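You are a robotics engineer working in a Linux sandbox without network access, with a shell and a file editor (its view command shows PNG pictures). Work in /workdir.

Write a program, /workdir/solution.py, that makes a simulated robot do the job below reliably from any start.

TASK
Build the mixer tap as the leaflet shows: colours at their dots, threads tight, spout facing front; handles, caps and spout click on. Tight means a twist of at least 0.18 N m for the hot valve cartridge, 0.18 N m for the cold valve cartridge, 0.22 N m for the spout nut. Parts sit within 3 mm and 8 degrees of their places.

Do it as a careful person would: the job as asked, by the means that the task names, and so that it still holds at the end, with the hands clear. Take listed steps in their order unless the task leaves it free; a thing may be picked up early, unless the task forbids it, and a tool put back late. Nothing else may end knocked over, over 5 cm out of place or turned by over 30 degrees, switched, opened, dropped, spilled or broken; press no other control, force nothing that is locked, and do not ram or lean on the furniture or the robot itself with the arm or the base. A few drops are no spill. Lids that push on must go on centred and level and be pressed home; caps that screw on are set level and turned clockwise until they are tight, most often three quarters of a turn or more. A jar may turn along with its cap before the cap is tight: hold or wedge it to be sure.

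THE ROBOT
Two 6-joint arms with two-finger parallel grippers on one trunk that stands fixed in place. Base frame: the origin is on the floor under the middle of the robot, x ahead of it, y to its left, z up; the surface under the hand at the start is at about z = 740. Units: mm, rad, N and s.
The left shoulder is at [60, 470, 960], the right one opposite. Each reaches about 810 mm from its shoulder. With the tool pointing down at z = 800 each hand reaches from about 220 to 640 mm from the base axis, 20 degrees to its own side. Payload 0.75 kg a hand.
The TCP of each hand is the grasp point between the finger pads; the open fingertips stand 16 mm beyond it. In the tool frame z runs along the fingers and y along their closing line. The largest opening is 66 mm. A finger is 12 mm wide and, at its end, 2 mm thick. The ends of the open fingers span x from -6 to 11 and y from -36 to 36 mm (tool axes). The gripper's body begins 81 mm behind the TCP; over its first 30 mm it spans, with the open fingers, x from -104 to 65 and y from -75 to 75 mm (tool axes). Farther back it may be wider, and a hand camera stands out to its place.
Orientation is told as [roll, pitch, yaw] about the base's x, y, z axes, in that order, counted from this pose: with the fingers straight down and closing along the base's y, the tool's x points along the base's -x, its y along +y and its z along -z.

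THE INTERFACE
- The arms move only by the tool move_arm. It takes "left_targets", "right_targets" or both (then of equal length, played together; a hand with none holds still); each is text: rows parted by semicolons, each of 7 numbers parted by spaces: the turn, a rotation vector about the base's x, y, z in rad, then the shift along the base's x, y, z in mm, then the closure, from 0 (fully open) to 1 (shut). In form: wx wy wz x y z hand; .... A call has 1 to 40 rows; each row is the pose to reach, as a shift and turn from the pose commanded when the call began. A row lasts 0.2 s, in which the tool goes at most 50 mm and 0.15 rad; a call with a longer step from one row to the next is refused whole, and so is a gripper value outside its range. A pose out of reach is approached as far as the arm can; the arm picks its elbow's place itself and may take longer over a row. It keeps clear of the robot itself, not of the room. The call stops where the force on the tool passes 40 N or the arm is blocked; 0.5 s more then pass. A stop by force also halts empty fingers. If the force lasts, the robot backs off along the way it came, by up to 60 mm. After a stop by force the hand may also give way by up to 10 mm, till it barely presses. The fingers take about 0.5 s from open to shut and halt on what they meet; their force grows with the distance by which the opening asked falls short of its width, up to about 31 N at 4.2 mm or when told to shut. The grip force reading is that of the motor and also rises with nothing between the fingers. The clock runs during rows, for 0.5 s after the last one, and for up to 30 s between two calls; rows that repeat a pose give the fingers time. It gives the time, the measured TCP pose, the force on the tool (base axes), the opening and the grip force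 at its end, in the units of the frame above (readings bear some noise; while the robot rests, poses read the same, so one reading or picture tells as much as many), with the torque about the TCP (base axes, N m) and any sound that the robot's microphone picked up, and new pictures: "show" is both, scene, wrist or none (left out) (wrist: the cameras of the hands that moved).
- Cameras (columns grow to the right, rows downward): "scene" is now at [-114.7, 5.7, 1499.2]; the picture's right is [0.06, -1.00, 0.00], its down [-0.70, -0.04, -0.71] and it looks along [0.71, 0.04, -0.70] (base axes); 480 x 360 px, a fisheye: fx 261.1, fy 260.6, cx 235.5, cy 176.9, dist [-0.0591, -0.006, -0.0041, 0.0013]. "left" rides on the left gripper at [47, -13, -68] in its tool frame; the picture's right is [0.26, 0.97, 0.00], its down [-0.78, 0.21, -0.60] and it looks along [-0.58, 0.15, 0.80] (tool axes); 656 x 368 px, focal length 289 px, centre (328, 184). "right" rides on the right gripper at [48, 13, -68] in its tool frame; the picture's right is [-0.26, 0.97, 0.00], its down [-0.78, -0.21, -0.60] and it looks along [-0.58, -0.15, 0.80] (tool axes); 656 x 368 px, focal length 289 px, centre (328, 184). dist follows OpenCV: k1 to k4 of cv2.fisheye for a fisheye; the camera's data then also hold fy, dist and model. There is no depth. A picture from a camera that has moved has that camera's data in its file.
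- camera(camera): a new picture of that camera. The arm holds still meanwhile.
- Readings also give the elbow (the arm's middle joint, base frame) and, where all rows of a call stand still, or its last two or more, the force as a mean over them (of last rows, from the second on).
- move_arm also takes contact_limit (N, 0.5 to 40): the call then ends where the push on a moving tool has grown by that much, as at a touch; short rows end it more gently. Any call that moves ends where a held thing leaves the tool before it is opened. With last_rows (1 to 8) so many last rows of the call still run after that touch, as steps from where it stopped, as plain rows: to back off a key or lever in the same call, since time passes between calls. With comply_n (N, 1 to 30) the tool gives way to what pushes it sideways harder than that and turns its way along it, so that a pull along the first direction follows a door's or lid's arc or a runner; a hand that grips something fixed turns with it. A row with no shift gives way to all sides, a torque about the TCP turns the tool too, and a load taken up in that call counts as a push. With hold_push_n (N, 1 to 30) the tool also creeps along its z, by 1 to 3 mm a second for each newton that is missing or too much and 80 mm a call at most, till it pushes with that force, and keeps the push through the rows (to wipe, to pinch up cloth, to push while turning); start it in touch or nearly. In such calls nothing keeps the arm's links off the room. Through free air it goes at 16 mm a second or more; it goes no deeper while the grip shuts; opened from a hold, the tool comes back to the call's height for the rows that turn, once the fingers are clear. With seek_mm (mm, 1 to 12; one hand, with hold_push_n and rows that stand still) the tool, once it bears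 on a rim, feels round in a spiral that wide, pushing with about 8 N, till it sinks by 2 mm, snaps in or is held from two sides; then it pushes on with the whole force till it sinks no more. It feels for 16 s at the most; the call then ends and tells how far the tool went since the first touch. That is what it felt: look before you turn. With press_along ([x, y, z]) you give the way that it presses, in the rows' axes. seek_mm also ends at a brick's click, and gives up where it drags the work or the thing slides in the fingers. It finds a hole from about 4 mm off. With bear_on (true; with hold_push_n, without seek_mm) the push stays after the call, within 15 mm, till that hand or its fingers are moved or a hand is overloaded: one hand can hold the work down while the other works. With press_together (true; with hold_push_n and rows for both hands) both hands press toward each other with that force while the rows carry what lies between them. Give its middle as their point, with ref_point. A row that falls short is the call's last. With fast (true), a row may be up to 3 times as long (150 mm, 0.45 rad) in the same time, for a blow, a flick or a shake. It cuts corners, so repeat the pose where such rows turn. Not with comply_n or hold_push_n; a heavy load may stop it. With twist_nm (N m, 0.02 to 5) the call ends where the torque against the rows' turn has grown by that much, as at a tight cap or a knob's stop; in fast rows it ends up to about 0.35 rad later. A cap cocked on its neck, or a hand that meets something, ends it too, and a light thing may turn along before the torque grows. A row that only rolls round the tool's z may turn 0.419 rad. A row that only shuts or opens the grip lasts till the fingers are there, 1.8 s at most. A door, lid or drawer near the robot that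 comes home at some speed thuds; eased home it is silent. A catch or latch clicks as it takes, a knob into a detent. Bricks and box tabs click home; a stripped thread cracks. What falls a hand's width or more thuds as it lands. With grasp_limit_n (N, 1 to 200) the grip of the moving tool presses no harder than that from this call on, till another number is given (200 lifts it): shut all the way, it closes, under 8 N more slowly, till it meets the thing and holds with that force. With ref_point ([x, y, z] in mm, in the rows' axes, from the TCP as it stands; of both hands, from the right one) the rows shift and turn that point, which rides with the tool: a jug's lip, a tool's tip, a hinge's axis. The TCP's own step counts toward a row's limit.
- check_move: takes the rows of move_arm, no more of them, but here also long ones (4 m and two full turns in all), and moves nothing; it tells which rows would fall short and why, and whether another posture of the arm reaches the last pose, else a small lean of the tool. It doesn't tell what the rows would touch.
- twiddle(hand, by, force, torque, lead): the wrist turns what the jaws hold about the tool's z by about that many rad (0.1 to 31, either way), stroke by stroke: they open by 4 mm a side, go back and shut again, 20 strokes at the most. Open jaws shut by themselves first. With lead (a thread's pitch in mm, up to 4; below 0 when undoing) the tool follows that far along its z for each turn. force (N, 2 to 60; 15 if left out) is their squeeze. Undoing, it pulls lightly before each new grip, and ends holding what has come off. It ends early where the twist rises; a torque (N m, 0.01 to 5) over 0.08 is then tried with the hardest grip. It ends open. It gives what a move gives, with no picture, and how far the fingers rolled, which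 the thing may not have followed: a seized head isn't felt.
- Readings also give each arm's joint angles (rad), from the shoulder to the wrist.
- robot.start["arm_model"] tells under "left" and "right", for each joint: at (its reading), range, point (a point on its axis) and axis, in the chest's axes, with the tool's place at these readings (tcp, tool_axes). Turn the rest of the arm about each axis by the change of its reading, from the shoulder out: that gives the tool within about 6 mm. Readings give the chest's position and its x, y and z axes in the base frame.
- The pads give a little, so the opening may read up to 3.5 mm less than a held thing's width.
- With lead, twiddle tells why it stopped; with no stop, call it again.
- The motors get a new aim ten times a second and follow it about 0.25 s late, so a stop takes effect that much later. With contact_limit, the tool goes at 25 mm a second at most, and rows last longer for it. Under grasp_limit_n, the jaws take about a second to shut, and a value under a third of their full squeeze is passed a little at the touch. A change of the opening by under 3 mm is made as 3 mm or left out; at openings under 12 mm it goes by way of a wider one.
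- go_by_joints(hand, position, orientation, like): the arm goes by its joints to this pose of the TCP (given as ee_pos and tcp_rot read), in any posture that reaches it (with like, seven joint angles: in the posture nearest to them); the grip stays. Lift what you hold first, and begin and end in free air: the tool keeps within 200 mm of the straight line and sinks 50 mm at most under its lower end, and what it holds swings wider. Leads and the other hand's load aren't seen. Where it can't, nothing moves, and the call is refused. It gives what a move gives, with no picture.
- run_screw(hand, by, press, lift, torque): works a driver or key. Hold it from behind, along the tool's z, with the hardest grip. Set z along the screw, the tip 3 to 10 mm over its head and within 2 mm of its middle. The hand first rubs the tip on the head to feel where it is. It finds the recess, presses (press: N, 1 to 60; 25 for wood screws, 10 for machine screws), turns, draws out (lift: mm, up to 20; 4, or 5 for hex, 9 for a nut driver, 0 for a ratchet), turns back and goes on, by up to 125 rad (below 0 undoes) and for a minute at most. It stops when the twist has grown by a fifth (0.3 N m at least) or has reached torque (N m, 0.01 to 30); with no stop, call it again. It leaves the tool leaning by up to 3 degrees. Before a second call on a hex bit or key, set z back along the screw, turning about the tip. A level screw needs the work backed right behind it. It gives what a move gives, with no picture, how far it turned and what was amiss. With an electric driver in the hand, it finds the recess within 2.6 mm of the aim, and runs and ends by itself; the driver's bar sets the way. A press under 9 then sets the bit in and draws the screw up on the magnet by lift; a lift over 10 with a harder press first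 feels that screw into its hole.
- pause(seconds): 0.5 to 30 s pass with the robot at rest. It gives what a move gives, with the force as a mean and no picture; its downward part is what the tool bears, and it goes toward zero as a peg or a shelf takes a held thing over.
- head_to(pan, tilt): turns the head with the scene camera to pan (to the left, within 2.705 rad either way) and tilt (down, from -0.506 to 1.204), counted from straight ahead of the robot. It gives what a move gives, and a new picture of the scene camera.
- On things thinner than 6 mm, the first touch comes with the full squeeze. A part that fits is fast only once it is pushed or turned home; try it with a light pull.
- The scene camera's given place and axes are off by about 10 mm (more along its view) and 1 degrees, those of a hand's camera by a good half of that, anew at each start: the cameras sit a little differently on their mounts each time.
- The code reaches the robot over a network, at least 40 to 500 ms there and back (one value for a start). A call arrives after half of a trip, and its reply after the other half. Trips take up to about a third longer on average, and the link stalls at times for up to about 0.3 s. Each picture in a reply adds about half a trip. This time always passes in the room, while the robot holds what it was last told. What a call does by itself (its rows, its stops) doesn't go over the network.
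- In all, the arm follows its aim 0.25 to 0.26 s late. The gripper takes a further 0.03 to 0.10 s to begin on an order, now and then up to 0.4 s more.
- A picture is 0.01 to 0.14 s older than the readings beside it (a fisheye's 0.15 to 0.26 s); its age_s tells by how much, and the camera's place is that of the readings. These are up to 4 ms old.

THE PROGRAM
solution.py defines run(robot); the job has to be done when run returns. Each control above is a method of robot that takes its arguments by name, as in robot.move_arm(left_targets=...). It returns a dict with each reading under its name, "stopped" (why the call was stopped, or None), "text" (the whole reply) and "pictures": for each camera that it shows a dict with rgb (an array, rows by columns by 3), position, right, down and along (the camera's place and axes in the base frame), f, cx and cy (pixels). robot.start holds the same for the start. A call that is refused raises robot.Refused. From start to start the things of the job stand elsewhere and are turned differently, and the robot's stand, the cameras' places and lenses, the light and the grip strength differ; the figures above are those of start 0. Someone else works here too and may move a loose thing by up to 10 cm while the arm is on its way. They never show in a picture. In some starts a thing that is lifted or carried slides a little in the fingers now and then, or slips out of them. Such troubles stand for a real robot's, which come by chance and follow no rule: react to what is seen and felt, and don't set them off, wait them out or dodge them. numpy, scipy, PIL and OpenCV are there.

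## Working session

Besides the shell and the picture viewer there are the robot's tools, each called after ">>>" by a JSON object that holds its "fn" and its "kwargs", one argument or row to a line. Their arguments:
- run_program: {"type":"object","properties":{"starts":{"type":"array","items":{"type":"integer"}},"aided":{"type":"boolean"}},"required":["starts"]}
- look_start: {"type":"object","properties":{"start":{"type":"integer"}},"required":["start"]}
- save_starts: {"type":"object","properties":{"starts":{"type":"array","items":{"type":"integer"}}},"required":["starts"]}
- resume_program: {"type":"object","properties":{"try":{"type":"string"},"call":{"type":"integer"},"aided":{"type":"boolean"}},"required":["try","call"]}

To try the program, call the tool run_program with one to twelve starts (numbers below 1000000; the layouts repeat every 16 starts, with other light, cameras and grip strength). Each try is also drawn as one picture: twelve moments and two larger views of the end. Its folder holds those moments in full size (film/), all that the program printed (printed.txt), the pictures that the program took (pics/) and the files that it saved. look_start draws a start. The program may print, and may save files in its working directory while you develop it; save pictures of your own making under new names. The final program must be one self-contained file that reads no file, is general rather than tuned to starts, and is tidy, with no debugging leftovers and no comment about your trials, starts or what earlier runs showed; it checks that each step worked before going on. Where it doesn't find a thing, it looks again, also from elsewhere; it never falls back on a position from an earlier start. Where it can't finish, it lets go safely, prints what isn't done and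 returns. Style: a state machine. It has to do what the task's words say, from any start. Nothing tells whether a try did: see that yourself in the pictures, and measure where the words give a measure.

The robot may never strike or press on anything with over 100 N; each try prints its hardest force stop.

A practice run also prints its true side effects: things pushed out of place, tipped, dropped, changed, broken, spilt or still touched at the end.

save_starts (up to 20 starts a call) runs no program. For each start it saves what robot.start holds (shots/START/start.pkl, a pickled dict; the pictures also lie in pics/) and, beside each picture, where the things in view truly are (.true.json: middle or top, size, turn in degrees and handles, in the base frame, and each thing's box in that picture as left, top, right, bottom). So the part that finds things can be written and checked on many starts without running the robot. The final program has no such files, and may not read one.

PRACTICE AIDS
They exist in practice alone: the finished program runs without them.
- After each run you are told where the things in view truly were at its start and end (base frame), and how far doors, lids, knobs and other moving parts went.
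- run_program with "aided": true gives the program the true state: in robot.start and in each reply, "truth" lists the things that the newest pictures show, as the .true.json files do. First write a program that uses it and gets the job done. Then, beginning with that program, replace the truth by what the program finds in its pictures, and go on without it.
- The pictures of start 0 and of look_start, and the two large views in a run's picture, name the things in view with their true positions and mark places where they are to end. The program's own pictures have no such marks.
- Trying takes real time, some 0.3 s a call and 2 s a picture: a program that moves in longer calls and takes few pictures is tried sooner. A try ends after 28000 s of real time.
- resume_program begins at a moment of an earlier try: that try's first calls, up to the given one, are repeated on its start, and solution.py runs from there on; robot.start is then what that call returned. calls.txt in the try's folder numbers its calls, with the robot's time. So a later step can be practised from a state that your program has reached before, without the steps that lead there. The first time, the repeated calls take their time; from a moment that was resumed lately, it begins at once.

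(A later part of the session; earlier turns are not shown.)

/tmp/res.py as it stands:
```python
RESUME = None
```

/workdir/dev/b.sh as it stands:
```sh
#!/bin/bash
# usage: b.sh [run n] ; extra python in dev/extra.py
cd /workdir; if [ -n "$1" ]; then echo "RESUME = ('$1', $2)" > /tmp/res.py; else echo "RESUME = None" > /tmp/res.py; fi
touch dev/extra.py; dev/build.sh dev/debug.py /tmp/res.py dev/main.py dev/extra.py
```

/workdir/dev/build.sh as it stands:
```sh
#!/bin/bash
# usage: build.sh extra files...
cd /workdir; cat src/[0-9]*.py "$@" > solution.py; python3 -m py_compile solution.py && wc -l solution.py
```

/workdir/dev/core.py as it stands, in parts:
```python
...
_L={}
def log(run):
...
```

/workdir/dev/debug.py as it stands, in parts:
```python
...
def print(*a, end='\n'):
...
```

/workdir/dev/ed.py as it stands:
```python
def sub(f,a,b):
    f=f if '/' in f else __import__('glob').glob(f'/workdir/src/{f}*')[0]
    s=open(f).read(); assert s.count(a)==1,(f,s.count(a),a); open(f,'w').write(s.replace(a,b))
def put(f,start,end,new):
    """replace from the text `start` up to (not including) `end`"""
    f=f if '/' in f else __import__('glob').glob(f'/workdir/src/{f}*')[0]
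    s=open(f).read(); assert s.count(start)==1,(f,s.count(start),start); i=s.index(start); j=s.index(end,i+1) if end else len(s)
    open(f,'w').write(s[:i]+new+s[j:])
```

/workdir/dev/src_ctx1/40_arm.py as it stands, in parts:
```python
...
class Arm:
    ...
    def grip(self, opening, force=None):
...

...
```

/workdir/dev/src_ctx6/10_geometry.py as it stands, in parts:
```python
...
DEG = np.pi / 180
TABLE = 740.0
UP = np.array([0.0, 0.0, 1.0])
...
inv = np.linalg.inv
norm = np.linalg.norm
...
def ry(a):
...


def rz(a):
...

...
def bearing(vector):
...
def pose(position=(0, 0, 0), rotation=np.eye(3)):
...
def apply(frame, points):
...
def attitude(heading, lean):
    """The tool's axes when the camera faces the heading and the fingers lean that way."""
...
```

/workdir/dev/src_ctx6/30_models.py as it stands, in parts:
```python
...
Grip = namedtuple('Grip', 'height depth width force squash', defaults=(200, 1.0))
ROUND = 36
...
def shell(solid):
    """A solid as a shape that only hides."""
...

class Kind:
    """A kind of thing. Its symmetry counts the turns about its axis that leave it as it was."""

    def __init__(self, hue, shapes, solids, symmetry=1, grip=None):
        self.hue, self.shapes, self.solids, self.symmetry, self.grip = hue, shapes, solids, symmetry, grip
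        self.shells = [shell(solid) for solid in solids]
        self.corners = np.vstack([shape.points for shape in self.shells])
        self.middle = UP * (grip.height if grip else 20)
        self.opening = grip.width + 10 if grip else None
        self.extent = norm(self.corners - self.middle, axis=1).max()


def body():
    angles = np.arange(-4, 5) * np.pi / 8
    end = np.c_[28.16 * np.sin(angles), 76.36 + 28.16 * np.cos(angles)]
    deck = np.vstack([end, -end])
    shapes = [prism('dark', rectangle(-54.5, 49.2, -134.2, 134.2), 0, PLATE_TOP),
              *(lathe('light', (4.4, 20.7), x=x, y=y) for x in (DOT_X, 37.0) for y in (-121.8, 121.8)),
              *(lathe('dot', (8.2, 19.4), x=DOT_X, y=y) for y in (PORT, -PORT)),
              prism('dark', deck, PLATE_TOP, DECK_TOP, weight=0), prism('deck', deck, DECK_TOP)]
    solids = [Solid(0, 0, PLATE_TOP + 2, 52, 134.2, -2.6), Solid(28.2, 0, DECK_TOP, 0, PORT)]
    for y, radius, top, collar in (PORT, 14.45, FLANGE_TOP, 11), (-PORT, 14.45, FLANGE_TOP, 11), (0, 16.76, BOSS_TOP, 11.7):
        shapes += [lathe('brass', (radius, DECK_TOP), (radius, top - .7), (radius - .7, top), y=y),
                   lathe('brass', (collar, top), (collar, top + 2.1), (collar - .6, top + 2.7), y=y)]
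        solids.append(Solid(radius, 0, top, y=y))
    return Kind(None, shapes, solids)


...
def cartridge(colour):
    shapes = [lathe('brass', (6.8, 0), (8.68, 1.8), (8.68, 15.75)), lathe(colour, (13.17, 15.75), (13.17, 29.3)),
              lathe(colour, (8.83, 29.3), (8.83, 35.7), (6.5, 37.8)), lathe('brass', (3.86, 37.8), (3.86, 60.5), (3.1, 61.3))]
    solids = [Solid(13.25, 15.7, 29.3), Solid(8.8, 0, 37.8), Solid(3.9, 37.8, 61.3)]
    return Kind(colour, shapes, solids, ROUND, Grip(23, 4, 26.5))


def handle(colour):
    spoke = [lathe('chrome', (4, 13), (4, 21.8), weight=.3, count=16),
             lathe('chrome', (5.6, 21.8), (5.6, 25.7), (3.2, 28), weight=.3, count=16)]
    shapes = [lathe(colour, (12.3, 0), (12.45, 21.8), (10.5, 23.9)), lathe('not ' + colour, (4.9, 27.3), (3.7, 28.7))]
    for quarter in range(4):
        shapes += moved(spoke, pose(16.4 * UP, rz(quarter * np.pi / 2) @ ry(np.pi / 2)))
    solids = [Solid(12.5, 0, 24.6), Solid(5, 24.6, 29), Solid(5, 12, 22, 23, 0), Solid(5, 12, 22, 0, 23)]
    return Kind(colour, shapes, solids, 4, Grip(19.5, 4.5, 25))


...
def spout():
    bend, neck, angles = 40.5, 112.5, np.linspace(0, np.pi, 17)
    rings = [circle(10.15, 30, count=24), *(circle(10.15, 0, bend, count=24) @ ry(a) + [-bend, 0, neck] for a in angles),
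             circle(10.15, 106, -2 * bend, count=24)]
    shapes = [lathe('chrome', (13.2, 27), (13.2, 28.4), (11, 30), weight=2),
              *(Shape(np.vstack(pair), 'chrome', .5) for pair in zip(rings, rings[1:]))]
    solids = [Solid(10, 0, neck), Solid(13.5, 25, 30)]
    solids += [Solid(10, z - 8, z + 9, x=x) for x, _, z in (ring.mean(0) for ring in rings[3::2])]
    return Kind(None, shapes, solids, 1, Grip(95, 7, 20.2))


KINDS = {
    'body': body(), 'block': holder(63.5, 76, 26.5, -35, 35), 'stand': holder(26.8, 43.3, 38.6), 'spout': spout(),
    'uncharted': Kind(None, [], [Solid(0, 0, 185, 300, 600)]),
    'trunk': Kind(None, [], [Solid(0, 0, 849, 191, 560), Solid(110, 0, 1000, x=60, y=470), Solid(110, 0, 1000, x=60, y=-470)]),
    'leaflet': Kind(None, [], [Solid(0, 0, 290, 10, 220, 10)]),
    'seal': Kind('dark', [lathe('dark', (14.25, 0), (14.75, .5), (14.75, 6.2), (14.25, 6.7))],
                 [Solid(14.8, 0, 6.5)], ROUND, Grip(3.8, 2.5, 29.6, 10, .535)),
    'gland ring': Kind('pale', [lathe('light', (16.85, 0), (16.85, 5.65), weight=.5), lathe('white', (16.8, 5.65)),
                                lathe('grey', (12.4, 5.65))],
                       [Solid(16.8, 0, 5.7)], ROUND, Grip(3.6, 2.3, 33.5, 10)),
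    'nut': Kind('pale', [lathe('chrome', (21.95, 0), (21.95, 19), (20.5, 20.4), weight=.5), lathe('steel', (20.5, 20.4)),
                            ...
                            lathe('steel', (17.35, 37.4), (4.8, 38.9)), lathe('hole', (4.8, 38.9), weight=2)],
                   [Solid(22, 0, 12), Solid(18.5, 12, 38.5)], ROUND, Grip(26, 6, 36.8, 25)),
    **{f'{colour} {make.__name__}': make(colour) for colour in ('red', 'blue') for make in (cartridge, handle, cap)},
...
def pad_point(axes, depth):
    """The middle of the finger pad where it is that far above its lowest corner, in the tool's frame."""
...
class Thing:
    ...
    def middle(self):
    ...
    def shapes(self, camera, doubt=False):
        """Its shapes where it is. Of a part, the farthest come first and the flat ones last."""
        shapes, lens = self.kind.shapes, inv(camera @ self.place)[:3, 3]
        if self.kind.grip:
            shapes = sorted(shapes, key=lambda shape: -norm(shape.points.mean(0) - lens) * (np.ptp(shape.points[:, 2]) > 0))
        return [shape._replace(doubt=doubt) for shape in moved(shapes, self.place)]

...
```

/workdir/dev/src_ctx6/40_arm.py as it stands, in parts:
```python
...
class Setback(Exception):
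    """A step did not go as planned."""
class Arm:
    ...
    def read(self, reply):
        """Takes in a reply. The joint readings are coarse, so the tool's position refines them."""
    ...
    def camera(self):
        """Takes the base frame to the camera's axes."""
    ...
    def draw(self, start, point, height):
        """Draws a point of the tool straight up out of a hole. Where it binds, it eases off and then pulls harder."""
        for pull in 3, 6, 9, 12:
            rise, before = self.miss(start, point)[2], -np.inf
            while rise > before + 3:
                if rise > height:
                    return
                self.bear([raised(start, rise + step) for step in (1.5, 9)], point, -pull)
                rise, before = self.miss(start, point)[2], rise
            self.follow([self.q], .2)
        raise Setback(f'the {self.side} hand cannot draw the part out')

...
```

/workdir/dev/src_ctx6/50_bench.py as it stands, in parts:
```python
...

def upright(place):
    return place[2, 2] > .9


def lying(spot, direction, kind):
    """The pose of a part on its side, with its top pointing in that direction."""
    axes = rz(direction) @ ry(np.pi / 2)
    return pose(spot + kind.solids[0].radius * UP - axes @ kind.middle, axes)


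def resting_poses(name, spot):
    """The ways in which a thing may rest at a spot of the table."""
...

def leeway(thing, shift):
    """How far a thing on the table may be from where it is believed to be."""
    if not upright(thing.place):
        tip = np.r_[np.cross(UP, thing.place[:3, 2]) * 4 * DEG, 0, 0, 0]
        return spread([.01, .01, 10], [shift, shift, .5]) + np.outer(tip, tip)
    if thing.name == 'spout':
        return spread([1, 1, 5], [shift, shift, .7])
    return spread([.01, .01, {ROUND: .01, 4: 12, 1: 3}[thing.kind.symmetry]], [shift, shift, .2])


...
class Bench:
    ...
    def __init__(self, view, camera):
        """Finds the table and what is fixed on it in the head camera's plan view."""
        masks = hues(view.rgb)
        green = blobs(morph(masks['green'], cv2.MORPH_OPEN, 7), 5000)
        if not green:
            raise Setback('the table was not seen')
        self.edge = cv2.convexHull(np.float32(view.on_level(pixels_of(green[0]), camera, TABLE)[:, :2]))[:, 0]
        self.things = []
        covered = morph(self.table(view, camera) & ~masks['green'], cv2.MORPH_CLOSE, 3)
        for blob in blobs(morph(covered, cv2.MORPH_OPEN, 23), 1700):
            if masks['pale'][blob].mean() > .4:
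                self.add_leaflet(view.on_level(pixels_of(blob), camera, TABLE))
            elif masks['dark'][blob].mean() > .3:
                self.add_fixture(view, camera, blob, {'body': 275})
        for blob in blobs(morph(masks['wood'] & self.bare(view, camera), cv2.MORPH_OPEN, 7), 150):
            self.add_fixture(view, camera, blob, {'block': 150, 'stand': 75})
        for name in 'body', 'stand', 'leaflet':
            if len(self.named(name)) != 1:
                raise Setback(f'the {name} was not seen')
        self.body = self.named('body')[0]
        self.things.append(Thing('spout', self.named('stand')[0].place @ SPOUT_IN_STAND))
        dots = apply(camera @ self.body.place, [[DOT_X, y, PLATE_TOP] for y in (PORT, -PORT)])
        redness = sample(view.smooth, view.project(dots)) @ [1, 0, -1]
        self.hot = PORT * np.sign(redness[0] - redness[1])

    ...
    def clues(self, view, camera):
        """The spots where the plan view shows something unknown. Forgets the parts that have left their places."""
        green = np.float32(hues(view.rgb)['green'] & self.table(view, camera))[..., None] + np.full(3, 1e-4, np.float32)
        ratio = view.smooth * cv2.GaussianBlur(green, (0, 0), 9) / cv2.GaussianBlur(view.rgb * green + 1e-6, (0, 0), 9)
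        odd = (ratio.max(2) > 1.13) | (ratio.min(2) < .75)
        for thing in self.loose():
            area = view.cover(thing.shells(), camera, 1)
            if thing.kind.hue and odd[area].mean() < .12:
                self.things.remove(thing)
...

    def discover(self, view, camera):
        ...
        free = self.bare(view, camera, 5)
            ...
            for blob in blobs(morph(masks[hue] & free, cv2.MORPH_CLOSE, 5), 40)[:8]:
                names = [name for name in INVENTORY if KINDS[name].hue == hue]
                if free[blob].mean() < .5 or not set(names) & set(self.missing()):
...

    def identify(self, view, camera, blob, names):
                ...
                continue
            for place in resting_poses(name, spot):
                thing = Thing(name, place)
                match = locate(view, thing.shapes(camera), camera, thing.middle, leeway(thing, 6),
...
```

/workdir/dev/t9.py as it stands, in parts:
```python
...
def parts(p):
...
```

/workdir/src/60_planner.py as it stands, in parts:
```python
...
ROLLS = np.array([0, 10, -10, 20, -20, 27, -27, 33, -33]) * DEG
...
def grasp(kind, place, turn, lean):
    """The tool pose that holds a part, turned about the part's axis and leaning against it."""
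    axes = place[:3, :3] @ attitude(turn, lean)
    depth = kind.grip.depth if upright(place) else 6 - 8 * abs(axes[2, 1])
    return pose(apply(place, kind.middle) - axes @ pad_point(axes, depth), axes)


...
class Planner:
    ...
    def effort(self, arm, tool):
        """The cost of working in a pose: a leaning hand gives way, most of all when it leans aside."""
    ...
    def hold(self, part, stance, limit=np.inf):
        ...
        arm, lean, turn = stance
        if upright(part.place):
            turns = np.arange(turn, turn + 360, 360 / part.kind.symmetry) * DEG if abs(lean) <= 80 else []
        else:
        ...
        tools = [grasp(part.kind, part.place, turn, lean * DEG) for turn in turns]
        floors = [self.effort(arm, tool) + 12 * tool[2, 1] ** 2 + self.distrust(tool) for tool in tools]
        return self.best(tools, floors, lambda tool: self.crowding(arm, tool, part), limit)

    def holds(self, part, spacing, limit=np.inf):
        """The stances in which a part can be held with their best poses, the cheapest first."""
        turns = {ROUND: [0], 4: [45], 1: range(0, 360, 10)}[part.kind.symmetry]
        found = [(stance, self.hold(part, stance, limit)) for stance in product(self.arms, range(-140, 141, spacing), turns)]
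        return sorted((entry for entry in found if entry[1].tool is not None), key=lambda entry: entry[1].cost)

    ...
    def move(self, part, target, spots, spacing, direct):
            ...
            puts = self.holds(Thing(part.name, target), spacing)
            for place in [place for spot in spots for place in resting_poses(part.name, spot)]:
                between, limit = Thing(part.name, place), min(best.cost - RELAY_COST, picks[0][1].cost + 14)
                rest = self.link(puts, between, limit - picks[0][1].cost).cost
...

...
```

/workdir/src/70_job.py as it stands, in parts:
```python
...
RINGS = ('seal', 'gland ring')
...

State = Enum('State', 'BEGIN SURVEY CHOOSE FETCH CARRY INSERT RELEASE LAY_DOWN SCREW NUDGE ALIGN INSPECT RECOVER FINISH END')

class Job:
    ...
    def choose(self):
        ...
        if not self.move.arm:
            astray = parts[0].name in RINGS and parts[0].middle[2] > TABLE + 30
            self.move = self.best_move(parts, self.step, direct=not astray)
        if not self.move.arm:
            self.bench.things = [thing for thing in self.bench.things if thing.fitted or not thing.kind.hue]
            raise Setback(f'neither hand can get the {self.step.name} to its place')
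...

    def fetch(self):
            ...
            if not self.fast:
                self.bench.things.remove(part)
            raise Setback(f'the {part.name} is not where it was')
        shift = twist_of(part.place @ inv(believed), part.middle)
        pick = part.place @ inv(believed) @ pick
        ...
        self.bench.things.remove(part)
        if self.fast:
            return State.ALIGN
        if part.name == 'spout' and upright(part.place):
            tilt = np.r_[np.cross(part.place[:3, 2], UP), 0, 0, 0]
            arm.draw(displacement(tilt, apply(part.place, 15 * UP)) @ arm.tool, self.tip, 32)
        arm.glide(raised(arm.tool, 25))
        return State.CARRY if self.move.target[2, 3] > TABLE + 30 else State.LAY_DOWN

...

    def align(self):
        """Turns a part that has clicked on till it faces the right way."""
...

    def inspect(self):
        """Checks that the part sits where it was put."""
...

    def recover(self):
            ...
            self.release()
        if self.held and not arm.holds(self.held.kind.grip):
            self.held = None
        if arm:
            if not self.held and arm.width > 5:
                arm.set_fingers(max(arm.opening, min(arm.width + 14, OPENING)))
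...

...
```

```bash
cd /workdir; cat dev/sh.py | head -30; python3 - <<'EOF'
exec(open('/workdir/dev/core.py').read())
L=log('044_start30')
for n in list(range(807,812))+list(range(816,836))+list(range(846,851)):
    e=L[n]; d=e['d']
    if 'right_tcp_rot' in d: print(n,e['name'],np.array(d['right_tcp_rot'])/DEG,d['right_ee_pos'],d['right_torque'],d['right_width'],[ (t['centre'],t['yaw'],t['tilt']) for t in d.get('truth',[]) if 'swan' in t['name']])
    else: print(n,e['name'],[ (t['centre'],t['yaw'],t['tilt']) for t in d.get('truth',[]) if 'swan' in t['name']])
EOF
python3 dev/sh.py 044_start30 804_3 816_0 820_0 838_1 -c 2 -s .6
```

```text
import sys,glob,cv2,numpy as np,argparse
a=argparse.ArgumentParser();a.add_argument('run');a.add_argument('ns',nargs='*');a.add_argument('-c',type=int,default=3);a.add_argument('-s',type=float,default=.5);a.add_argument('--crop');a.add_argument('--raw',action='store_true');a.add_argument('-g',type=float,default=1);a.add_argument('--last',type=int)
a=a.parse_args();d=glob.glob('/workdir/runs/'+(f'{int(a.run):03d}_*' if a.run.isdigit() else a.run))[0]
def want(n): return not a.ns or any((int(s.split('-')[0])<=n<=int(s.split('-')[-1])) if '_' not in s else False for s in a.ns)
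ims=[]
if a.raw:
    import pickle
    for e in pickle.load(open(d+'/log.pkl','rb')):
        if want(e['n']):
            for c,p in (e['d'].get('pictures') or {}).items():
                if p['rgb'].ndim<3: p['rgb']=cv2.imdecode(p['rgb'],1)
                im=p['rgb'][...,::-1] if c=='scene' else p['rgb'][::-1,::-1,::-1]
                ims.append((f"{e['n']}",cv2.resize(np.ascontiguousarray(im),None,fx=2,fy=2,interpolation=cv2.INTER_CUBIC)))
else:
    for f in sorted(glob.glob(d+'/o*.jpg')):
        k=f.split('/')[-1][1:-4]
        if want(int(k.split('_')[0])) or k.lstrip('0') in a.ns: ims.append((k if a.crop else '',cv2.imread(f)))
if a.last: ims=ims[-a.last:]
x0,y0,x1,y1=map(int,a.crop.split(',')) if a.crop else (0,0,9999,9999)
out=[]
for k,i in ims:
    i=cv2.resize((255*(i[y0:y1,x0:x1]/255)**a.g).astype(np.uint8),None,fx=a.s,fy=a.s,interpolation=cv2.INTER_AREA if a.s<1 else cv2.INTER_CUBIC);cv2.putText(i,k,(3,14),0,.5,(0,255,255),1);out.append(i)
h=max(i.shape[0] for i in out);w=max(i.shape[1] for i in out);W=np.zeros((h*((len(out)+a.c-1)//a.c),w*a.c,3),np.uint8)
for k,i in enumerate(out): W[k//a.c*h:k//a.c*h+i.shape[0],k%a.c*w:k%a.c*w+i.shape[1]]=i
cv2.imwrite('/workdir/pics/m.png',W);print(len(out),W.shape)
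807 move_arm [ -1.32   2.01 155.79] [573.1, -458.6, 854.9] [-0.02, -0.1, 0.02] 29.8 [([539.0, -460.0, 835.0], -90.0, 2)]
808 move_arm [ -1.2    1.89 155.9 ] [572.9, -458.4, 854.5] [0.04, -0.16, 0.01] 19.0 [([540.0, -455.0, 835.0], -98.0, 1)]
809 move_arm [  0.11   0.46 156.02] [575.9, -458.1, 862.8] [0.05, -0.13, 0.0] 19.0 [([542.0, -455.0, 845.0], -97.0, 1)]
810 move_arm [  0.11   0.4  156.02] [576.4, -458.1, 869.9] [0.06, 0.19, 0.0] 19.0 [([542.0, -455.0, 852.0], -98.0, 1)]
811 move_arm [  0.11   0.46 156.02] [576.1, -458.1, 878.0] [0.06, -0.14, 0.01] 19.0 [([542.0, -455.0, 860.0], -98.0, 0)]
816 camera [([455.0, -147.0, 914.0], -98.0, 0)]
817 move_arm [ -0.34  -0.29 152.18] [485.2, -152.0, 920.7] [-0.11, 0.0, 0.01] 19.0 [([451.0, -145.0, 902.0], -101.0, 1)]
818 move_arm [ -1.09  -0.4  152.18] [485.9, -150.4, 916.9] [0.06, -0.19, 0.0] 19.0 [([452.0, -143.0, 898.0], -102.0, 1)]
819 move_arm [ -0.92  -0.46 152.18] [485.9, -150.3, 914.2] [-0.1, 0.04, -0.01] 19.0 [([452.0, -143.0, 896.0], -102.0, 1)]
820 camera [([452.0, -143.0, 896.0], -102.0, 1)]
821 move_arm [ -0.29  -0.29 156.82] [486.5, -152.1, 910.6] [-0.05, 0.08, -0.02] 19.0 [([452.0, -148.0, 892.0], -97.0, 1)]
822 move_arm [ -0.69  -0.29 157.22] [487.0, -150.8, 910.7] [-0.12, 0.03, -0.02] 19.0 [([453.0, -147.0, 892.0], -97.0, 1)]
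823 move_arm [ -0.69  -0.4  156.88] [486.7, -150.8, 910.6] [0.02, -0.17, 0.03] 19.0 [([452.0, -146.0, 892.0], -97.0, 1)]
824 move_arm [ -1.03  -0.29 156.82] [487.7, -150.0, 910.5] [-0.14, 0.05, -0.05] 19.0 [([453.0, -145.0, 892.0], -97.0, 1)]
825 move_arm [ -0.29  -0.69 157.22] [485.9, -151.1, 906.9] [0.11, -0.19, -0.02] 19.0 [([451.0, -147.0, 889.0], -97.0, 1)]
826 move_arm [ -0.17  -0.63 156.88] [486.7, -151.1, 902.6] [-0.05, 0.09, 0.01] 19.0 [([452.0, -147.0, 884.0], -97.0, 1)]
827 move_arm [ -0.29  -0.52 156.82] [487.8, -150.2, 899.4] [-0.06, 0.11, 0.0] 19.0 [([453.0, -146.0, 881.0], -97.0, 1)]
828 move_arm [  0.11  -1.03 157.22] [487.0, -150.0, 894.3] [0.05, -0.19, 0.0] 19.0 [([452.0, -146.0, 876.0], -97.0, 1)]
829 move_arm [  0.17  -0.92 156.88] [487.9, -149.9, 890.6] [-0.08, 0.16, 0.01] 19.0 [([453.0, -146.0, 872.0], -97.0, 1)]
830 move_arm [  0.52  -1.09 156.82] [487.5, -149.8, 885.7] [-0.02, -0.12, -0.05] 19.0 [([453.0, -146.0, 868.0], -97.0, 1)]
831 move_arm [  0.29  -0.92 156.88] [487.6, -149.8, 884.8] [-0.17, 0.03, -0.02] 19.0 [([453.0, -145.0, 867.0], -97.0, 1)]
832 move_arm [  0.23  -1.03 156.88] [487.6, -149.9, 884.7] [0.01, -0.23, -0.02] 19.0 [([453.0, -146.0, 867.0], -97.0, 1)]
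833 move_arm [  0.29  -1.32 156.99] [486.0, -149.6, 884.1] [-0.11, -0.04, 0.01] 19.0 [([451.0, -145.0, 865.0], -97.0, 0)]
834 move_arm [  0.17  -1.2  156.99] [485.9, -149.5, 884.1] [-0.03, -0.03, -0.04] 19.0 [([451.0, -145.0, 865.0], -97.0, 0)]
835 move_arm [  0.17  -1.2  156.99] [485.8, -149.6, 884.1] [0.01, 0.02, 0.0] 30.0 [([451.0, -145.0, 865.0], -97.0, 0)]
846 move_arm [ -0.29   0.23 158.88] [486.4, -149.7, 884.8] [0.05, -0.11, 0.01] 30.0 [([451.0, -145.0, 865.0], -97.0, 0)]
847 move_arm [ -0.29   0.23 159.  ] [486.4, -149.8, 884.8] [-0.31, 0.13, -0.07] 19.0 [([451.0, -145.0, 865.0], -97.0, 0)]
848 move_arm [ -0.52  -0.52 164.61] [486.5, -150.5, 885.2] [0.0, -0.07, -0.21] 19.0 [([451.0, -145.0, 865.0], -97.0, 0)]
849 move_arm [ -0.57  -0.23 164.55] [486.6, -150.5, 885.0] [-0.17, 0.23, -0.02] 19.0 [([451.0, -145.0, 865.0], -97.0, 0)]
850 move_arm [ -0.52  -0.23 164.55] [486.6, -150.6, 885.0] [0.03, 0.01, 0.0] 30.0 [([451.0, -145.0, 865.0], -97.0, 0)]
4 (884, 1574, 3)
```

View /workdir/pics/m.png

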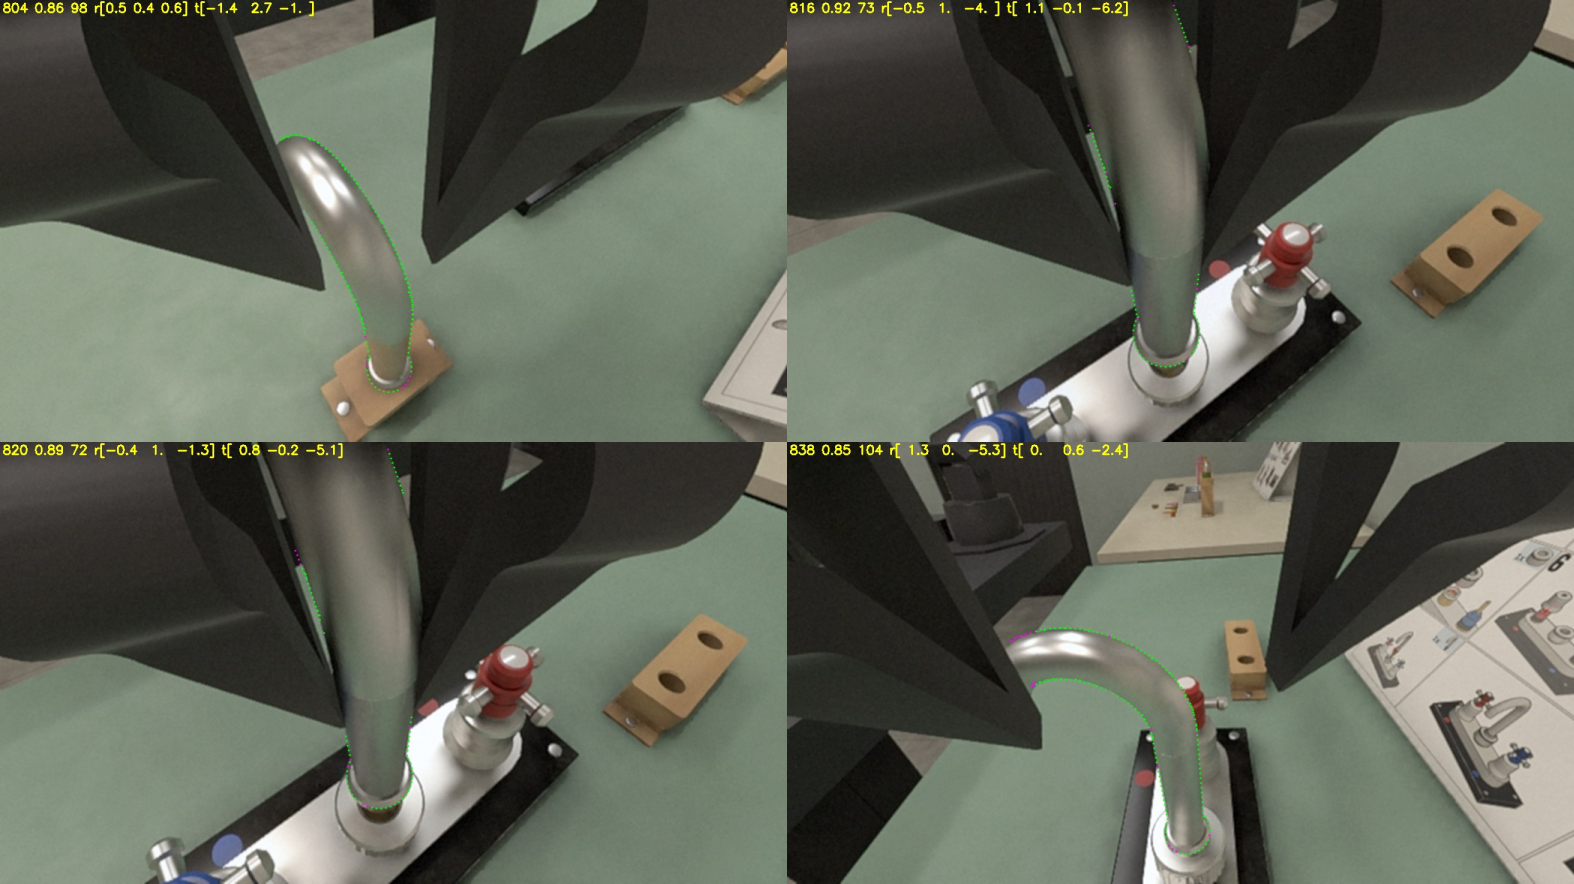

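```bash
cd /workdir; for d in runs/04[0-4]_*; do p=$(grep -a -A1 "CHOOSE spout" $d/out.txt | grep plan | head -1 | sed 's/ *plan //; s/to \[.*//'); t=$(grep -a "swan neck" $d/out.txt | tail -1 | sed "s/.*'swan neck spout', //"); [ -n "$p" ] && echo "$(basename $d) $p $t $(grep -ac 'spout does not' $d/out.txt) $(grep -ac 'heard: pop' $d/out.txt)"; done; grep -a -n -A75 "CHOOSE spout" runs/044_start17/out.txt | grep -av "fit see_body\|bear" | cut -c1-150 | head -60
```

```text
040_start1 right 0.5 at [ 572. -457.  846.] pick h169 l-2 put h170 l0   0 0
040_start13 right 4.0 at [ 635. -333.  846.] pick h-100 l-50 put h-100 l-50   0 0
040_start2 right 3.7 at [ 583. -251.  846.] pick h-87 l-40 put h-90 l-40   0 0
040_start4 right 5.9 at [ 580. -160.  846.] pick h-110 l-60 put h-110 l-60   0 0
041_start1 right 0.6 at [ 576. -456.  847.] pick h171 l-3 put h170 l0   0 0
041_start13 right 4.1 at [ 634. -326.  847.] pick h-99 l-51 put h-100 l-50   0 0
041_start2 right 3.7 at [ 586. -248.  846.] pick h-90 l-41 put h-90 l-40   0 0
042_start16 right 4.3 at [ 598. -198.  847.] pick h-98 l-51 put h-100 l-50  [451.0, 99.0, 865.0], 0, -88.0)] 0 0
042_start20 right 5.8 at [ 578. -169.  847.] pick h-107 l-56 put h-109 l-57  [451.0, 150.0, 865.0], 0, -89.0)] 0 0
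042_start22 right 3.1 at [ 555. -309.  847.] pick h-90 l-41 put h-90 l-40  [451.0, 1.0, 865.0], 0, -91.0)] 0 0
042_start24 right 3.5 at [ 527. -202.  847.] pick h-98 l-51 put h-101 l-50  [401.0, 99.0, 865.0], 0, -89.0)] 0 0
042_start25 right 4.3 at [ 572. -215.  847.] pick h-99 l-50 put h-99 l-50  [451.0, 99.0, 865.0], 0, -89.0)] 0 2
042_start26 right 3.7 at [ 526. -206.  848.] pick h-100 l-51 put h-100 l-50  [401.0, 99.0, 865.0], 0, -88.0)] 0 0
042_start30 right 0.5 at [ 573. -468.  847.] pick h160 l-3 put h159 l0  [451.0, -149.0, 865.0], 0, -91.0)] 0 0
044_start17 right 0.5 at [ 590. -475.  847.] pick h161 l-3 put h160 l0  [451.0, -150.0, 865.0], 0, -91.0)] 2 0
044_start21 right 4.4 at [ 586. -220.  848.] pick h-100 l-50 put h-100 l-50  [451.0, 99.0, 865.0], 0, -89.0)] 0 0
044_start23 right 2.9 at [ 541. -261.  847.] pick h-89 l-40 put h-89 l-40  [401.0, 49.0, 865.0], 0, -89.0)] 0 0
044_start29 right 4.1 at [ 650. -308.  849.] pick h-92 l-50 put h-100 l-50  [501.0, -1.0, 865.0], 0, -88.0)] 0 0
044_start30 right 0.5 at [ 573. -467.  847.] pick h160 l-3 put h160 l0  [451.0, -145.0, 865.0], 0, -97.0)] 0 0
044_start31 right 3.0 at [ 604. -315.  848.] pick h-91 l-39 put h-92 l-40  [451.0, -1.0, 865.0], 0, -89.0)] 0 0
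482:[858] t=1548 CHOOSE spout
483-    plan right 0.5 at [ 590. -475.  847.] pick h161 l-3 put h160 l0 to [ 502. -163.  784.] cpu 1.3
484-[858] t=1548 FETCH spout
486-  [860] fit see_part 0.00 0 r[0. 0. 0.] t[ 0. -0. -0.]
487-  [860] fit see_part 0.63 51 r[-0.   0.  -0.6] t[-2.8 -1.2 -0. ]
488-  [860] fit see_part 0.80 83 r[ 0.8  0.5 -0.9] t[-1.   3.6 -0.6]
489-  [860] fit see_part 0.92 92 r[ 0.3  1.7 -0.1] t[-0.4  0.2 -1.1]
490-  [863] come miss [ 0.1  0.4 -0.9] a0.6
491-  [864] close w 19.1
497-[870] t=1573 CARRY spout
498-  [872] fit see_held 0.78 72 r[-1.   1.5  6.1] t[ 1.3 -0.3 -3.1]
500-[872] t=1577 INSERT spout
501-  [875] come  foot [ 0.3 -0.5 72.8] tilt 0.6
502-  [876] fit see_held 0.71 51 r[-0.5 -3.4  9.1] t[ 2.8 -0.3  0.2]
504-  [876] sink  foot [-5.5  1.2 71.3] tilt 4.2
505-  [877] settle  foot [-0.1 -0.  71.3] tilt 3.2
506-  [881] sink  foot [ 0.5  0.6 64.7] tilt 3.3
507-INSERT: the spout does not go in
508-[881] t=1588 RECOVER spout
509-[882] t=1589 CARRY spout
510-  [884] fit see_held 0.79 56 r[-0.2 -4.  11.9] t[3.5 0.2 0.8]
512-[884] t=1591 INSERT spout
513-  [887] come  foot [ 0.9 -0.3 74.3] tilt 0.2
514-  [888] fit see_held 0.71 54 r[  0.3  -2.7 -15.1] t[ 2.9 -0.1 -2.2]
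516-  [889] sink  foot [ 0.1  0.7 73.5] tilt 0.2
517-  [890] settle  foot [ 1.   0.5 68.8] tilt 0.2
518-  [893] sink  foot [ 0.3  0.5 64.2] tilt 0.0
519-INSERT: the spout does not go in
520-[893] t=1604 RECOVER spout
521-[894] t=1606 CARRY spout
522-  [896] fit see_held 0.85 80 r[-1.   1.8  6.8] t[ 1.3 -0.3 -2.7]
524-[896] t=1607 INSERT spout
525-  [900] come  foot [ 0.1 -0.3 73.9] tilt 0.4
526-  [901] fit see_held 0.78 72 r[-0.9  1.6  7.1] t[ 1.2 -0.3 -2.1]
528-  [901] sink  foot [-0.5 -0.2 73.7] tilt 0.4
529-  [903] settle  foot [ 0.9  0.5 65.2] tilt 0.6
530-  [907] sink  foot [-1.1  0.  43.6] tilt 2.0
531-  [910] ~~ heard: snap
532-  [910] press True foot [ 0.1  0.4 39. ] tilt 2.0
533-[910] t=1624 RELEASE spout
534-[913] t=1629 INSPECT spout
536-  [915] fit measure 0.88 100 r[ 0.9  0.1 -0. ] t[-0.5  1.4 -3. ]
538-  [917] fit measure 0.94 79 r[ 0.2 -0.8 -0.5] t[ 1.1  0.4 -3.2]
539-    measured spout (array([ 0.6, -0.1, -0.3]), array([-0.2,  0.6, -2.2]))
540-    truth [('spout nut', [490.0, -150.0, 798.0], 0, -108.0), ('swan neck spout', [451.0, -150.0, 865.0], 0, -91.0)]
541-[917] t=1637 FINISH grep: runs/043_start1/out.txt: No such file or directory
grep: runs/043_start1/out.txt: No such file or directory
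```

```bash
cd /workdir; cat dev/lo.sh; dev/lo.sh 044_start17 44 82 | cut -c1-170; echo; dev/lo.sh 044_start21 90 104 | cut -c1-170
```

```text
#!/bin/bash
# lo.sh run from to
awk -v a=$2 -v b=${3:-99999} '{ if (match($0,/\[[0-9]+\]/) && RSTART<4) n=substr($0,RSTART+1,RLENGTH-2)+0; if (n>=a && n<=b) print }' /workdir/runs/$1/out.txt | grep -av "^Not done" | sed 's/  */ /g' | cut -c1-${W:-210}
 [51] come miss [ 0.7 0.3 -0.1] a0.3
FETCH: the right fingers did not close well on the part
[52] t=127 RECOVER seal
[53] t=130 SURVEY seal
 [58] fit see_body 0.93 281 r[-0. -0. -0.1] t[-0.1 0.2 -0.2]
 [58] fit see_part 0.65 64 r[ 0. -0. 0.8] t[-1.2 -0.9 0.1]
 [58] found [('seal', [371.0, 16.0, 744.0])] 0.0
[58] t=148 CHOOSE seal
 plan right 0.4 at [371. 16. 744.] pick h60 l10 put h40 l10 to [502. -87. 790.] cpu 3.2
[58] t=148 FETCH seal
 [62] fit see_body 1.00 162 r[ 0. 0.2 -0. ] t[ 0.3 -0.6 -1.3]
 [62] fit see_part 1.00 50 r[-0. -0. -0.] t[-0.3 -0.7 -0.4]
 [66] come miss [ 0.2 -0.1 -1. ] a0.3
 [67] close w 14.5
 [68] ~~ stopped in row 5 (right hand): the held thing left the tool; the commanded pose is now the measured one
FETCH: the right arm was stopped: stopped in row 5 (right hand): the held thing left the tool; the commanded pose is now the measured one
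[68] t=181 RECOVER seal
[71] t=185 SURVEY seal
 [76] fit see_body 0.93 283 r[-0. -0. -0.] t[ 0. 0.1 -0.1]
 [76] fit see_part 0.59 62 r[ 0. -0. 0.1] t[-0.1 -0.1 0.1]
 [76] found [('seal', [373.0, 14.0, 744.0])] 0.0
[76] t=204 CHOOSE seal
 plan right 0.5 at [373. 14. 744.] pick h60 l10 put h60 l10 to [502. -87. 790.] cpu 3.2
[76] t=204 FETCH seal
 [80] fit see_body 1.00 171 r[ 0.1 -0.1 0. ] t[0.4 0.3 0.1]
 [80] fit see_part 1.00 50 r[-0. -0. -0.] t[-0.5 -0.5 -0.1]

 [91] fit see_body 1.00 376 r[ 0. 0. -0.] t[-0.2 -0.1 -0.3]
 [91] fit measure 1.00 43 r[-0. 0.2 -0. ] t[-0. -0.4 0.1]
 [93] fit see_body 0.99 433 r[ 0.1 -0.1 -0. ] t[0. 0.3 0.1]
 [93] fit measure 0.91 39 r[-0.2 0. -0. ] t[0. 0.1 0. ]
 measured seal (array([-0.1, 0. , -0. ]), array([ 0.1, -0.2, -0.4]))
 truth [('valve seal', [490.0, 176.0, 790.0], 0, -85.0)]
[93] t=217 CHOOSE seal
 plan left 1.1 at [297. 245. 744.] pick h-40 l-20 put h120 l-20 to [491. 17. 790.] cpu 1.1
[93] t=217 FETCH seal
 [95] fit see_body 1.00 25 r[-0. 0. 0.] t[-0. 0. -0.]
 [95] fit see_part 1.00 48 r[-0. -0. 0.] t[-0.1 -0.2 -0.2]
 [98] come miss [-0.1 -0.3 -0.8] a0.2
FETCH: the left fingers did not close well on the part
[99] t=229 RECOVER seal
[100] t=231 SURVEY seal
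 [104] fit see_body 0.97 161 r[-0. -0.1 0. ] t[ 0.5 -0.4 0.6]
 [104] found [('seal', [264.0, 178.0, 744.0])] 0.0
[104] t=247 CHOOSE seal
 plan left 1.2 at [264. 178. 744.] pick h150 l20 put h-50 l20 to [491. 17. 790.] cpu 1.6
[104] t=247 FETCH seal
```

```bash
cd /workdir; for d in runs/0[3-4][0-9]_*; do [ -f $d/out.txt ] || continue; n=$(grep -ac "INSPECT" $d/out.txt); awk -v d=$(basename $d) -v k=$n '{ if ($0 ~ /t=[0-9]+ /) step=$3" "$4" "$5; if ($0 ~ /~~.*left the tool/ || $0 ~ /has left the fingers/ || $0 ~ /thud/) print d, "("k" inspects)", step, $1, ($0 ~ /thud/ ? "thud" : ""), $5, $6 }' $d/out.txt; done | head -40; for d in runs/0[3-4][0-9]_*; do [ -f $d/out.txt ] && echo -n "$(basename $d | sed 's/_start/:/')=$(grep -ac INSPECT $d/out.txt) "; done
```

```text
030_start13 (1 inspects) CARRY seal  [104]  row 6
032_start13 (3 inspects) FETCH red cartridge [96]  row 5
032_start4 (3 inspects) INSERT blue cartridge [337] thud thud 
036_start6 (6 inspects) FETCH seal  [156]  row 1
042_start24 (16 inspects) FETCH seal  [80]  row 4
044_start17 (16 inspects) FETCH seal  [68]  row 5
044_start23 (16 inspects) CARRY shroud  [605]  row 7
030:0=1 030:13=1 031:0=2 031:13=0 031:4=3 032:0=12 032:1=5 032:13=3 032:4=3 033:0=0 033:1=0 034:0=0 035:0=12 035:1=9 035:13=10 035:2=7 035:4=11 035:7=1 036:0=6 036:13=2 036:2=2 036:3=3 036:6=6 036:7=2 037:2=7 037:3=4 038:10=0 038:11=0 038:12=0 038:14=0 038:15=0 038:5=0 038:8=0 038:9=0 039:2=15 039:3=16 040:1=0 040:13=0 040:2=0 040:4=0 041:1=0 041:13=0 041:2=0 042:16=16 042:17=4 042:20=16 042:21=2 042:22=16 042:23=4 042:24=16 042:25=16 042:26=16 042:29=5 042:30=16 042:31=5 044:17=16 044:21=17 044:23=16 044:29=17 044:30=19 044:31=16 
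```

```bash
cd /workdir; python3 - <<'EOF'
exec(open('/workdir/dev/core.py').read())
for run,n,name in [('030_start13',104,'seal'),('032_start13',96,'hot valve'),('036_start6',156,'seal'),('042_start24',80,'seal'),('044_start17',68,'seal'),('044_start23',605,'shroud')]:
    L=log(run); side='left' if 'left_targets' in L[n]['kw'] else 'right'
    print(run)
    for k in range(n-3,n+1):
        d=L[k]['d']
        if side+'_ee_pos' in d:
            p=np.array(d[side+'_ee_pos']); T=sorted([t for t in d.get('truth',[]) if name in t['name']],key=lambda t:norm(np.array(t['centre'][:2])-p[:2]))[:1]
            print('  ',k,round(d['clock'],1),p,d[side+'_width'],len(L[k]['kw'].get(side+'_targets','').split(';')),[(t['centre'],t['tilt']) for t in T])
    _L.clear()
EOF
```

```text
030_start13
   101 229.4 [ 307.1 -202.6  754.7] 31.7 2 [([305.0, -213.0, 743.0], 0)]
   103 231.5 [ 307.1 -201.7  789.4] 17.4 4 [([305.0, -212.0, 778.0], 0)]
   104 234.0 [ 323.  -190.5  853.1] 0.0 27 [([281.0, -146.0, 755.0], 90)]
032_start13
   93 220.2 [470.5 367.6 760.5] 41.1 2 [([472.0, 368.0, 753.0], 90)]
   94 221.7 [471.4 367.6 760.5] 25.5 2 [([473.0, 368.0, 754.0], 90)]
   96 224.6 [471.8 367.9 795. ] 0.0 5 [([490.0, 367.0, 754.0], 90)]
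036_start6
   153 395.2 [487.6  74.4 804.9] 42.8 2 [([599.0, 39.0, 743.0], 180)]
   154 396.7 [486.9  74.7 804.6] 42.8 4 [([599.0, 39.0, 743.0], 180)]
   155 399.6 [488.3  74.6 806. ] 19.8 2 [([599.0, 39.0, 743.0], 180)]
   156 400.6 [487.5  74.8 806.6] 0.0 4 [([599.0, 39.0, 743.0], 180)]
042_start24
   77 211.4 [ 431.6 -164.9  763.1] 40.0 4 [([430.0, -160.0, 743.0], 0)]
   78 212.4 [ 433.3 -162.8  760.7] 40.0 2 [([430.0, -160.0, 743.0], 0)]
   79 215.5 [ 433.4 -162.9  760.4] 14.6 2 [([431.0, -160.0, 744.0], 0)]
   80 218.2 [ 434.  -162.1  787.6] 0.0 4 [([454.0, -151.0, 743.0], 180)]
044_start17
   65 174.6 [358.6  35.3 759.7] 40.0 2 [([359.0, 28.0, 743.0], 0)]
   66 175.5 [357.8  33.9 756.2] 40.0 2 [([359.0, 28.0, 743.0], 0)]
   67 178.5 [359.8  32.5 756.1] 14.5 2 [([361.0, 26.0, 744.0], 0)]
   68 181.0 [361.4  33.2 780.5] 0.0 5 [([361.0, 26.0, 743.0], 0)]
044_start23
   602 1186.6 [548.4 182.1 780.8] 46.6 2 [([549.0, 184.0, 759.0], 0)]
   603 1188.2 [549.5 181.6 780.8] 35.7 2 [([549.0, 184.0, 760.0], 0)]
   604 1189.8 [549.3 182.5 801.4] 35.7 5 [([549.0, 185.0, 780.0], 0)]
   605 1192.5 [548.7 182.1 898.5] 0.0 12 [([559.0, 207.0, 759.0], 0)]
```

```bash
cd /workdir; python3 - <<'EOF'
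exec(open('/workdir/dev/ed.py').read())
# models
put('30','class Kind:','def body():','''class Kind:
    """A kind of thing. Its symmetry counts the turns about its axis that leave it as it was.

    Its tilts are the angles in degrees from the upright at which its axis can rest on the table, the usual one first.
    """

    def __init__(self, hue, shapes, solids, symmetry=1, grip=None, tilts=(0, 90, 180)):
        self.hue, self.shapes, self.solids = hue, shapes, solids
        self.symmetry, self.grip, self.tilts = symmetry, grip, tilts
        self.shells = [shell(solid) for solid in solids]
        self.corners = np.vstack([shape.points for shape in self.shells])
        self.middle = UP * (grip.height if grip else 20)
        self.opening = grip.width + 10 if grip else None
        self.extent = norm(self.corners - self.middle, axis=1).max()


''')
sub('30','ROUND, Grip(23, 4, 26.5))','ROUND, Grip(23, 4, 26.5), (90, 0))')
sub('30','4, Grip(19.5, 4.5, 25))','4, Grip(19.5, 4.5, 25), (0, 57, 148))')
sub('30',"Kind(None, shapes, solids, 1, Grip(95, 7, 20.2))","Kind('pale', shapes, solids, 1, Grip(95, 7, 20.2), (91.3,))")
sub('30','Grip(3.8, 2.5, 29.6, 10, .535))','Grip(3.8, 2.5, 29.6, 10, .535), (0, 90))')
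sub('30','Grip(3.6, 2.3, 33.5, 10))','Grip(3.6, 2.3, 33.5, 10), (0, 90))')
sub('30','Grip(26, 6, 36.8, 25))','Grip(26, 6, 36.8, 25), (0, 96, 180))')
sub('30','''        """Its shapes where it is. Of a part, the farthest come first and the flat ones last."""
        shapes, lens = self.kind.shapes, inv(camera @ self.place)[:3, 3]
        if self.kind.grip:
            shapes = sorted(shapes, key=lambda shape: -norm(shape.points.mean(0) - lens) * (np.ptp(shape.points[:, 2]) > 0))
''','''        """Its shapes where it is. Of a part, the farthest come first, and last the flat ones that face the camera."""
        shapes, lens = self.kind.shapes, inv(camera @ self.place)[:3, 3]
        if self.kind.grip:
            flat = [(shape, shape.points[0, 2]) for shape in shapes if not np.ptp(shape.points[:, 2])]
            shapes = sorted((shape for shape in shapes if np.ptp(shape.points[:, 2])),
                            key=lambda shape: -norm(shape.points.mean(0) - lens))
            shapes += [shape for shape, z in flat if (lens[2] > z) == (z > 0)]
''')
# bench
put('50','def lying(','def leeway','''def resting_poses(kind, spot, tilts):
    """The ways in which a part may rest at a spot of the table, with its axis at some angles from the upright."""
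    places, points = [], np.vstack([shape.points for shape in kind.shapes]) - kind.middle
    for tilt in tilts:
        yaws = range(0, 360, 24) if tilt % 180 else (0, 22, 45, 67) if kind.symmetry == 4 else (0,)
        for yaw, roll in product(yaws, {ROUND: [0], 4: [45], 1: [90, -90]}[kind.symmetry]):
            axes = rz(yaw * DEG) @ ry(tilt * DEG) @ rz(roll * DEG)
            places.append(pose(spot - (points @ axes[2]).min() * UP - axes @ kind.middle, axes))
    return places


''')
sub('50','''    if not upright(thing.place):
        tip''','''    if not level(thing.place):
        tip''')
sub('50','''def upright(place):
    return place[2, 2] > .9
''','''def upright(place):
    return place[2, 2] > .9


def level(place):
    return abs(place[2, 2]) > .9
''')
sub('50','''        self.things = []
        covered''','''        self.things, self.dropped = [], set()
        covered''')
sub('50','''if KINDS[name].hue == hue]''','''if KINDS[name].hue == hue and (name != 'spout' or name in self.dropped)]''')
sub('50','''            for place in resting_poses(name, spot):
''','''            for place in resting_poses(KINDS[name], spot, KINDS[name].tilts[:None if name in self.dropped else 1]):
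''')
sub('50',"if thing.kind.hue and odd[area].mean() < .12:","if thing.middle[2] < TABLE + 35 and odd[area].mean() < .12:")
# planner
sub('60',"depth = kind.grip.depth if upright(place) else 6 - 8 * abs(axes[2, 1])\n    return pose(apply(place, kind.middle) - axes @ pad_point(axes, depth), axes)",
"middle = apply(place, kind.middle)\n    depth = kind.grip.depth if upright(place) else min(6, middle[2] - TABLE - 2) - 8 * abs(axes[2, 1])\n    return pose(middle - axes @ pad_point(axes, max(depth, 1)), axes)")
put('60','''        if upright(part.place):
            turns = np.arange(turn''','        floors = [self.effort(arm, tool) + 12','''        if part.kind.symmetry == ROUND and not level(part.place):
            turns = bearing(-part.place[2, :3] * np.sign(lean)) + ROLLS
        else:
            turns = np.arange(turn, turn + 360, 360 / part.kind.symmetry) * DEG
        tools = [grasp(part.kind, part.place, turn, lean * DEG) for turn in turns
                 if part.place[2, :3] @ attitude(turn, lean * DEG)[:, 2] < (-.17 if upright(part.place) else -.55)]
''')
sub('60',"turns = {ROUND: [0], 4: [45], 1: range(0, 360, 10)}[part.kind.symmetry]","turns = {ROUND: [0], 4: [45], 1: [*range(-110, -69, 10), *range(70, 111, 10)]}[part.kind.symmetry]")
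sub('60',"range(-140, 141, spacing), turns)]","range(-180, 180, spacing), turns)]")
sub('60','''            for place in [place for spot in spots for place in resting_poses(part.name, spot)]:
''','''            tilt = part.kind.tilts[1 if part.place[2, 2] < -.5 else 0]
            for place in [place for spot in spots for place in resting_poses(part.kind, spot, [tilt])]:
''')
# job
sub('70',' NUDGE ALIGN INSPECT',' NUDGE INSPECT')
put('70','    def align(self):','    def inspect','')
sub('70','''            astray = parts[0].name in RINGS and parts[0].middle[2] > TABLE + 30
''','''            astray = any(part.name in RINGS and part.middle[2] > TABLE + 30 or not (part.kind.tilts[0] or upright(part.place))
                         for part in parts)
''')
sub('70',"if thing.fitted or not thing.kind.hue]","if thing.fitted or thing.middle[2] > TABLE + 35 or not thing.kind.hue]")
sub('70','''        if self.fast:
            return State.ALIGN
        if part.name == 'spout' and upright(part.place):
            tilt''','''        if self.fast or part.name == 'spout' and upright(part.place):
            tilt''')
sub('70','''@ arm.tool, self.tip, 32)
''','''@ arm.tool, self.tip, 32)
        self.placed, self.fast = None, False
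''')
sub('40','for pull in 3, 6, 9, 12:','for pull in 3, 6, 9, 12, 17, 22, 27:')
sub('70','''        if self.held and not arm.holds(self.held.kind.grip):
            self.held = None
''','''        if self.held and not arm.holds(self.held.kind.grip):
            self.bench.dropped.add(self.held.name)
            self.held = None
''')
sub('70','''            self.bench.things.remove(part)
            raise Setback(f'the {part.name} is not on the tap')''','''            self.bench.things.remove(part)
            self.bench.dropped.add(part.name)
            raise Setback(f'the {part.name} is not on the tap')''')
EOF
cat > dev/extra.py <<'EOF'
_load = load_state
def load_state(*a):
    job, st = _load(*a); job.__dict__.setdefault('daring', 0); job.bench.__dict__.setdefault('dropped', set()); return job, st
EOF
dev/b.sh 044_start30 840; ls runs/044_start30/state084*; python3 dev/plan.py 1 14 -v | grep -E "spout|^1"
```

```text
1919 solution.py
runs/044_start30/state0840.pkl
spout           right   3.2 at [ 574. -458.] pick h-91 l-40 r0.04 put h-91 l-40  0.6
1 blucar:6R redhan:3R 38s
spout           right   3.2 at [ 567. -466.] pick h-90 l-40 r0.04 put h-90 l-40  0.6
14 redcar:5 blucar:11R(9s) glarin:4R redhan:3R 52s
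```

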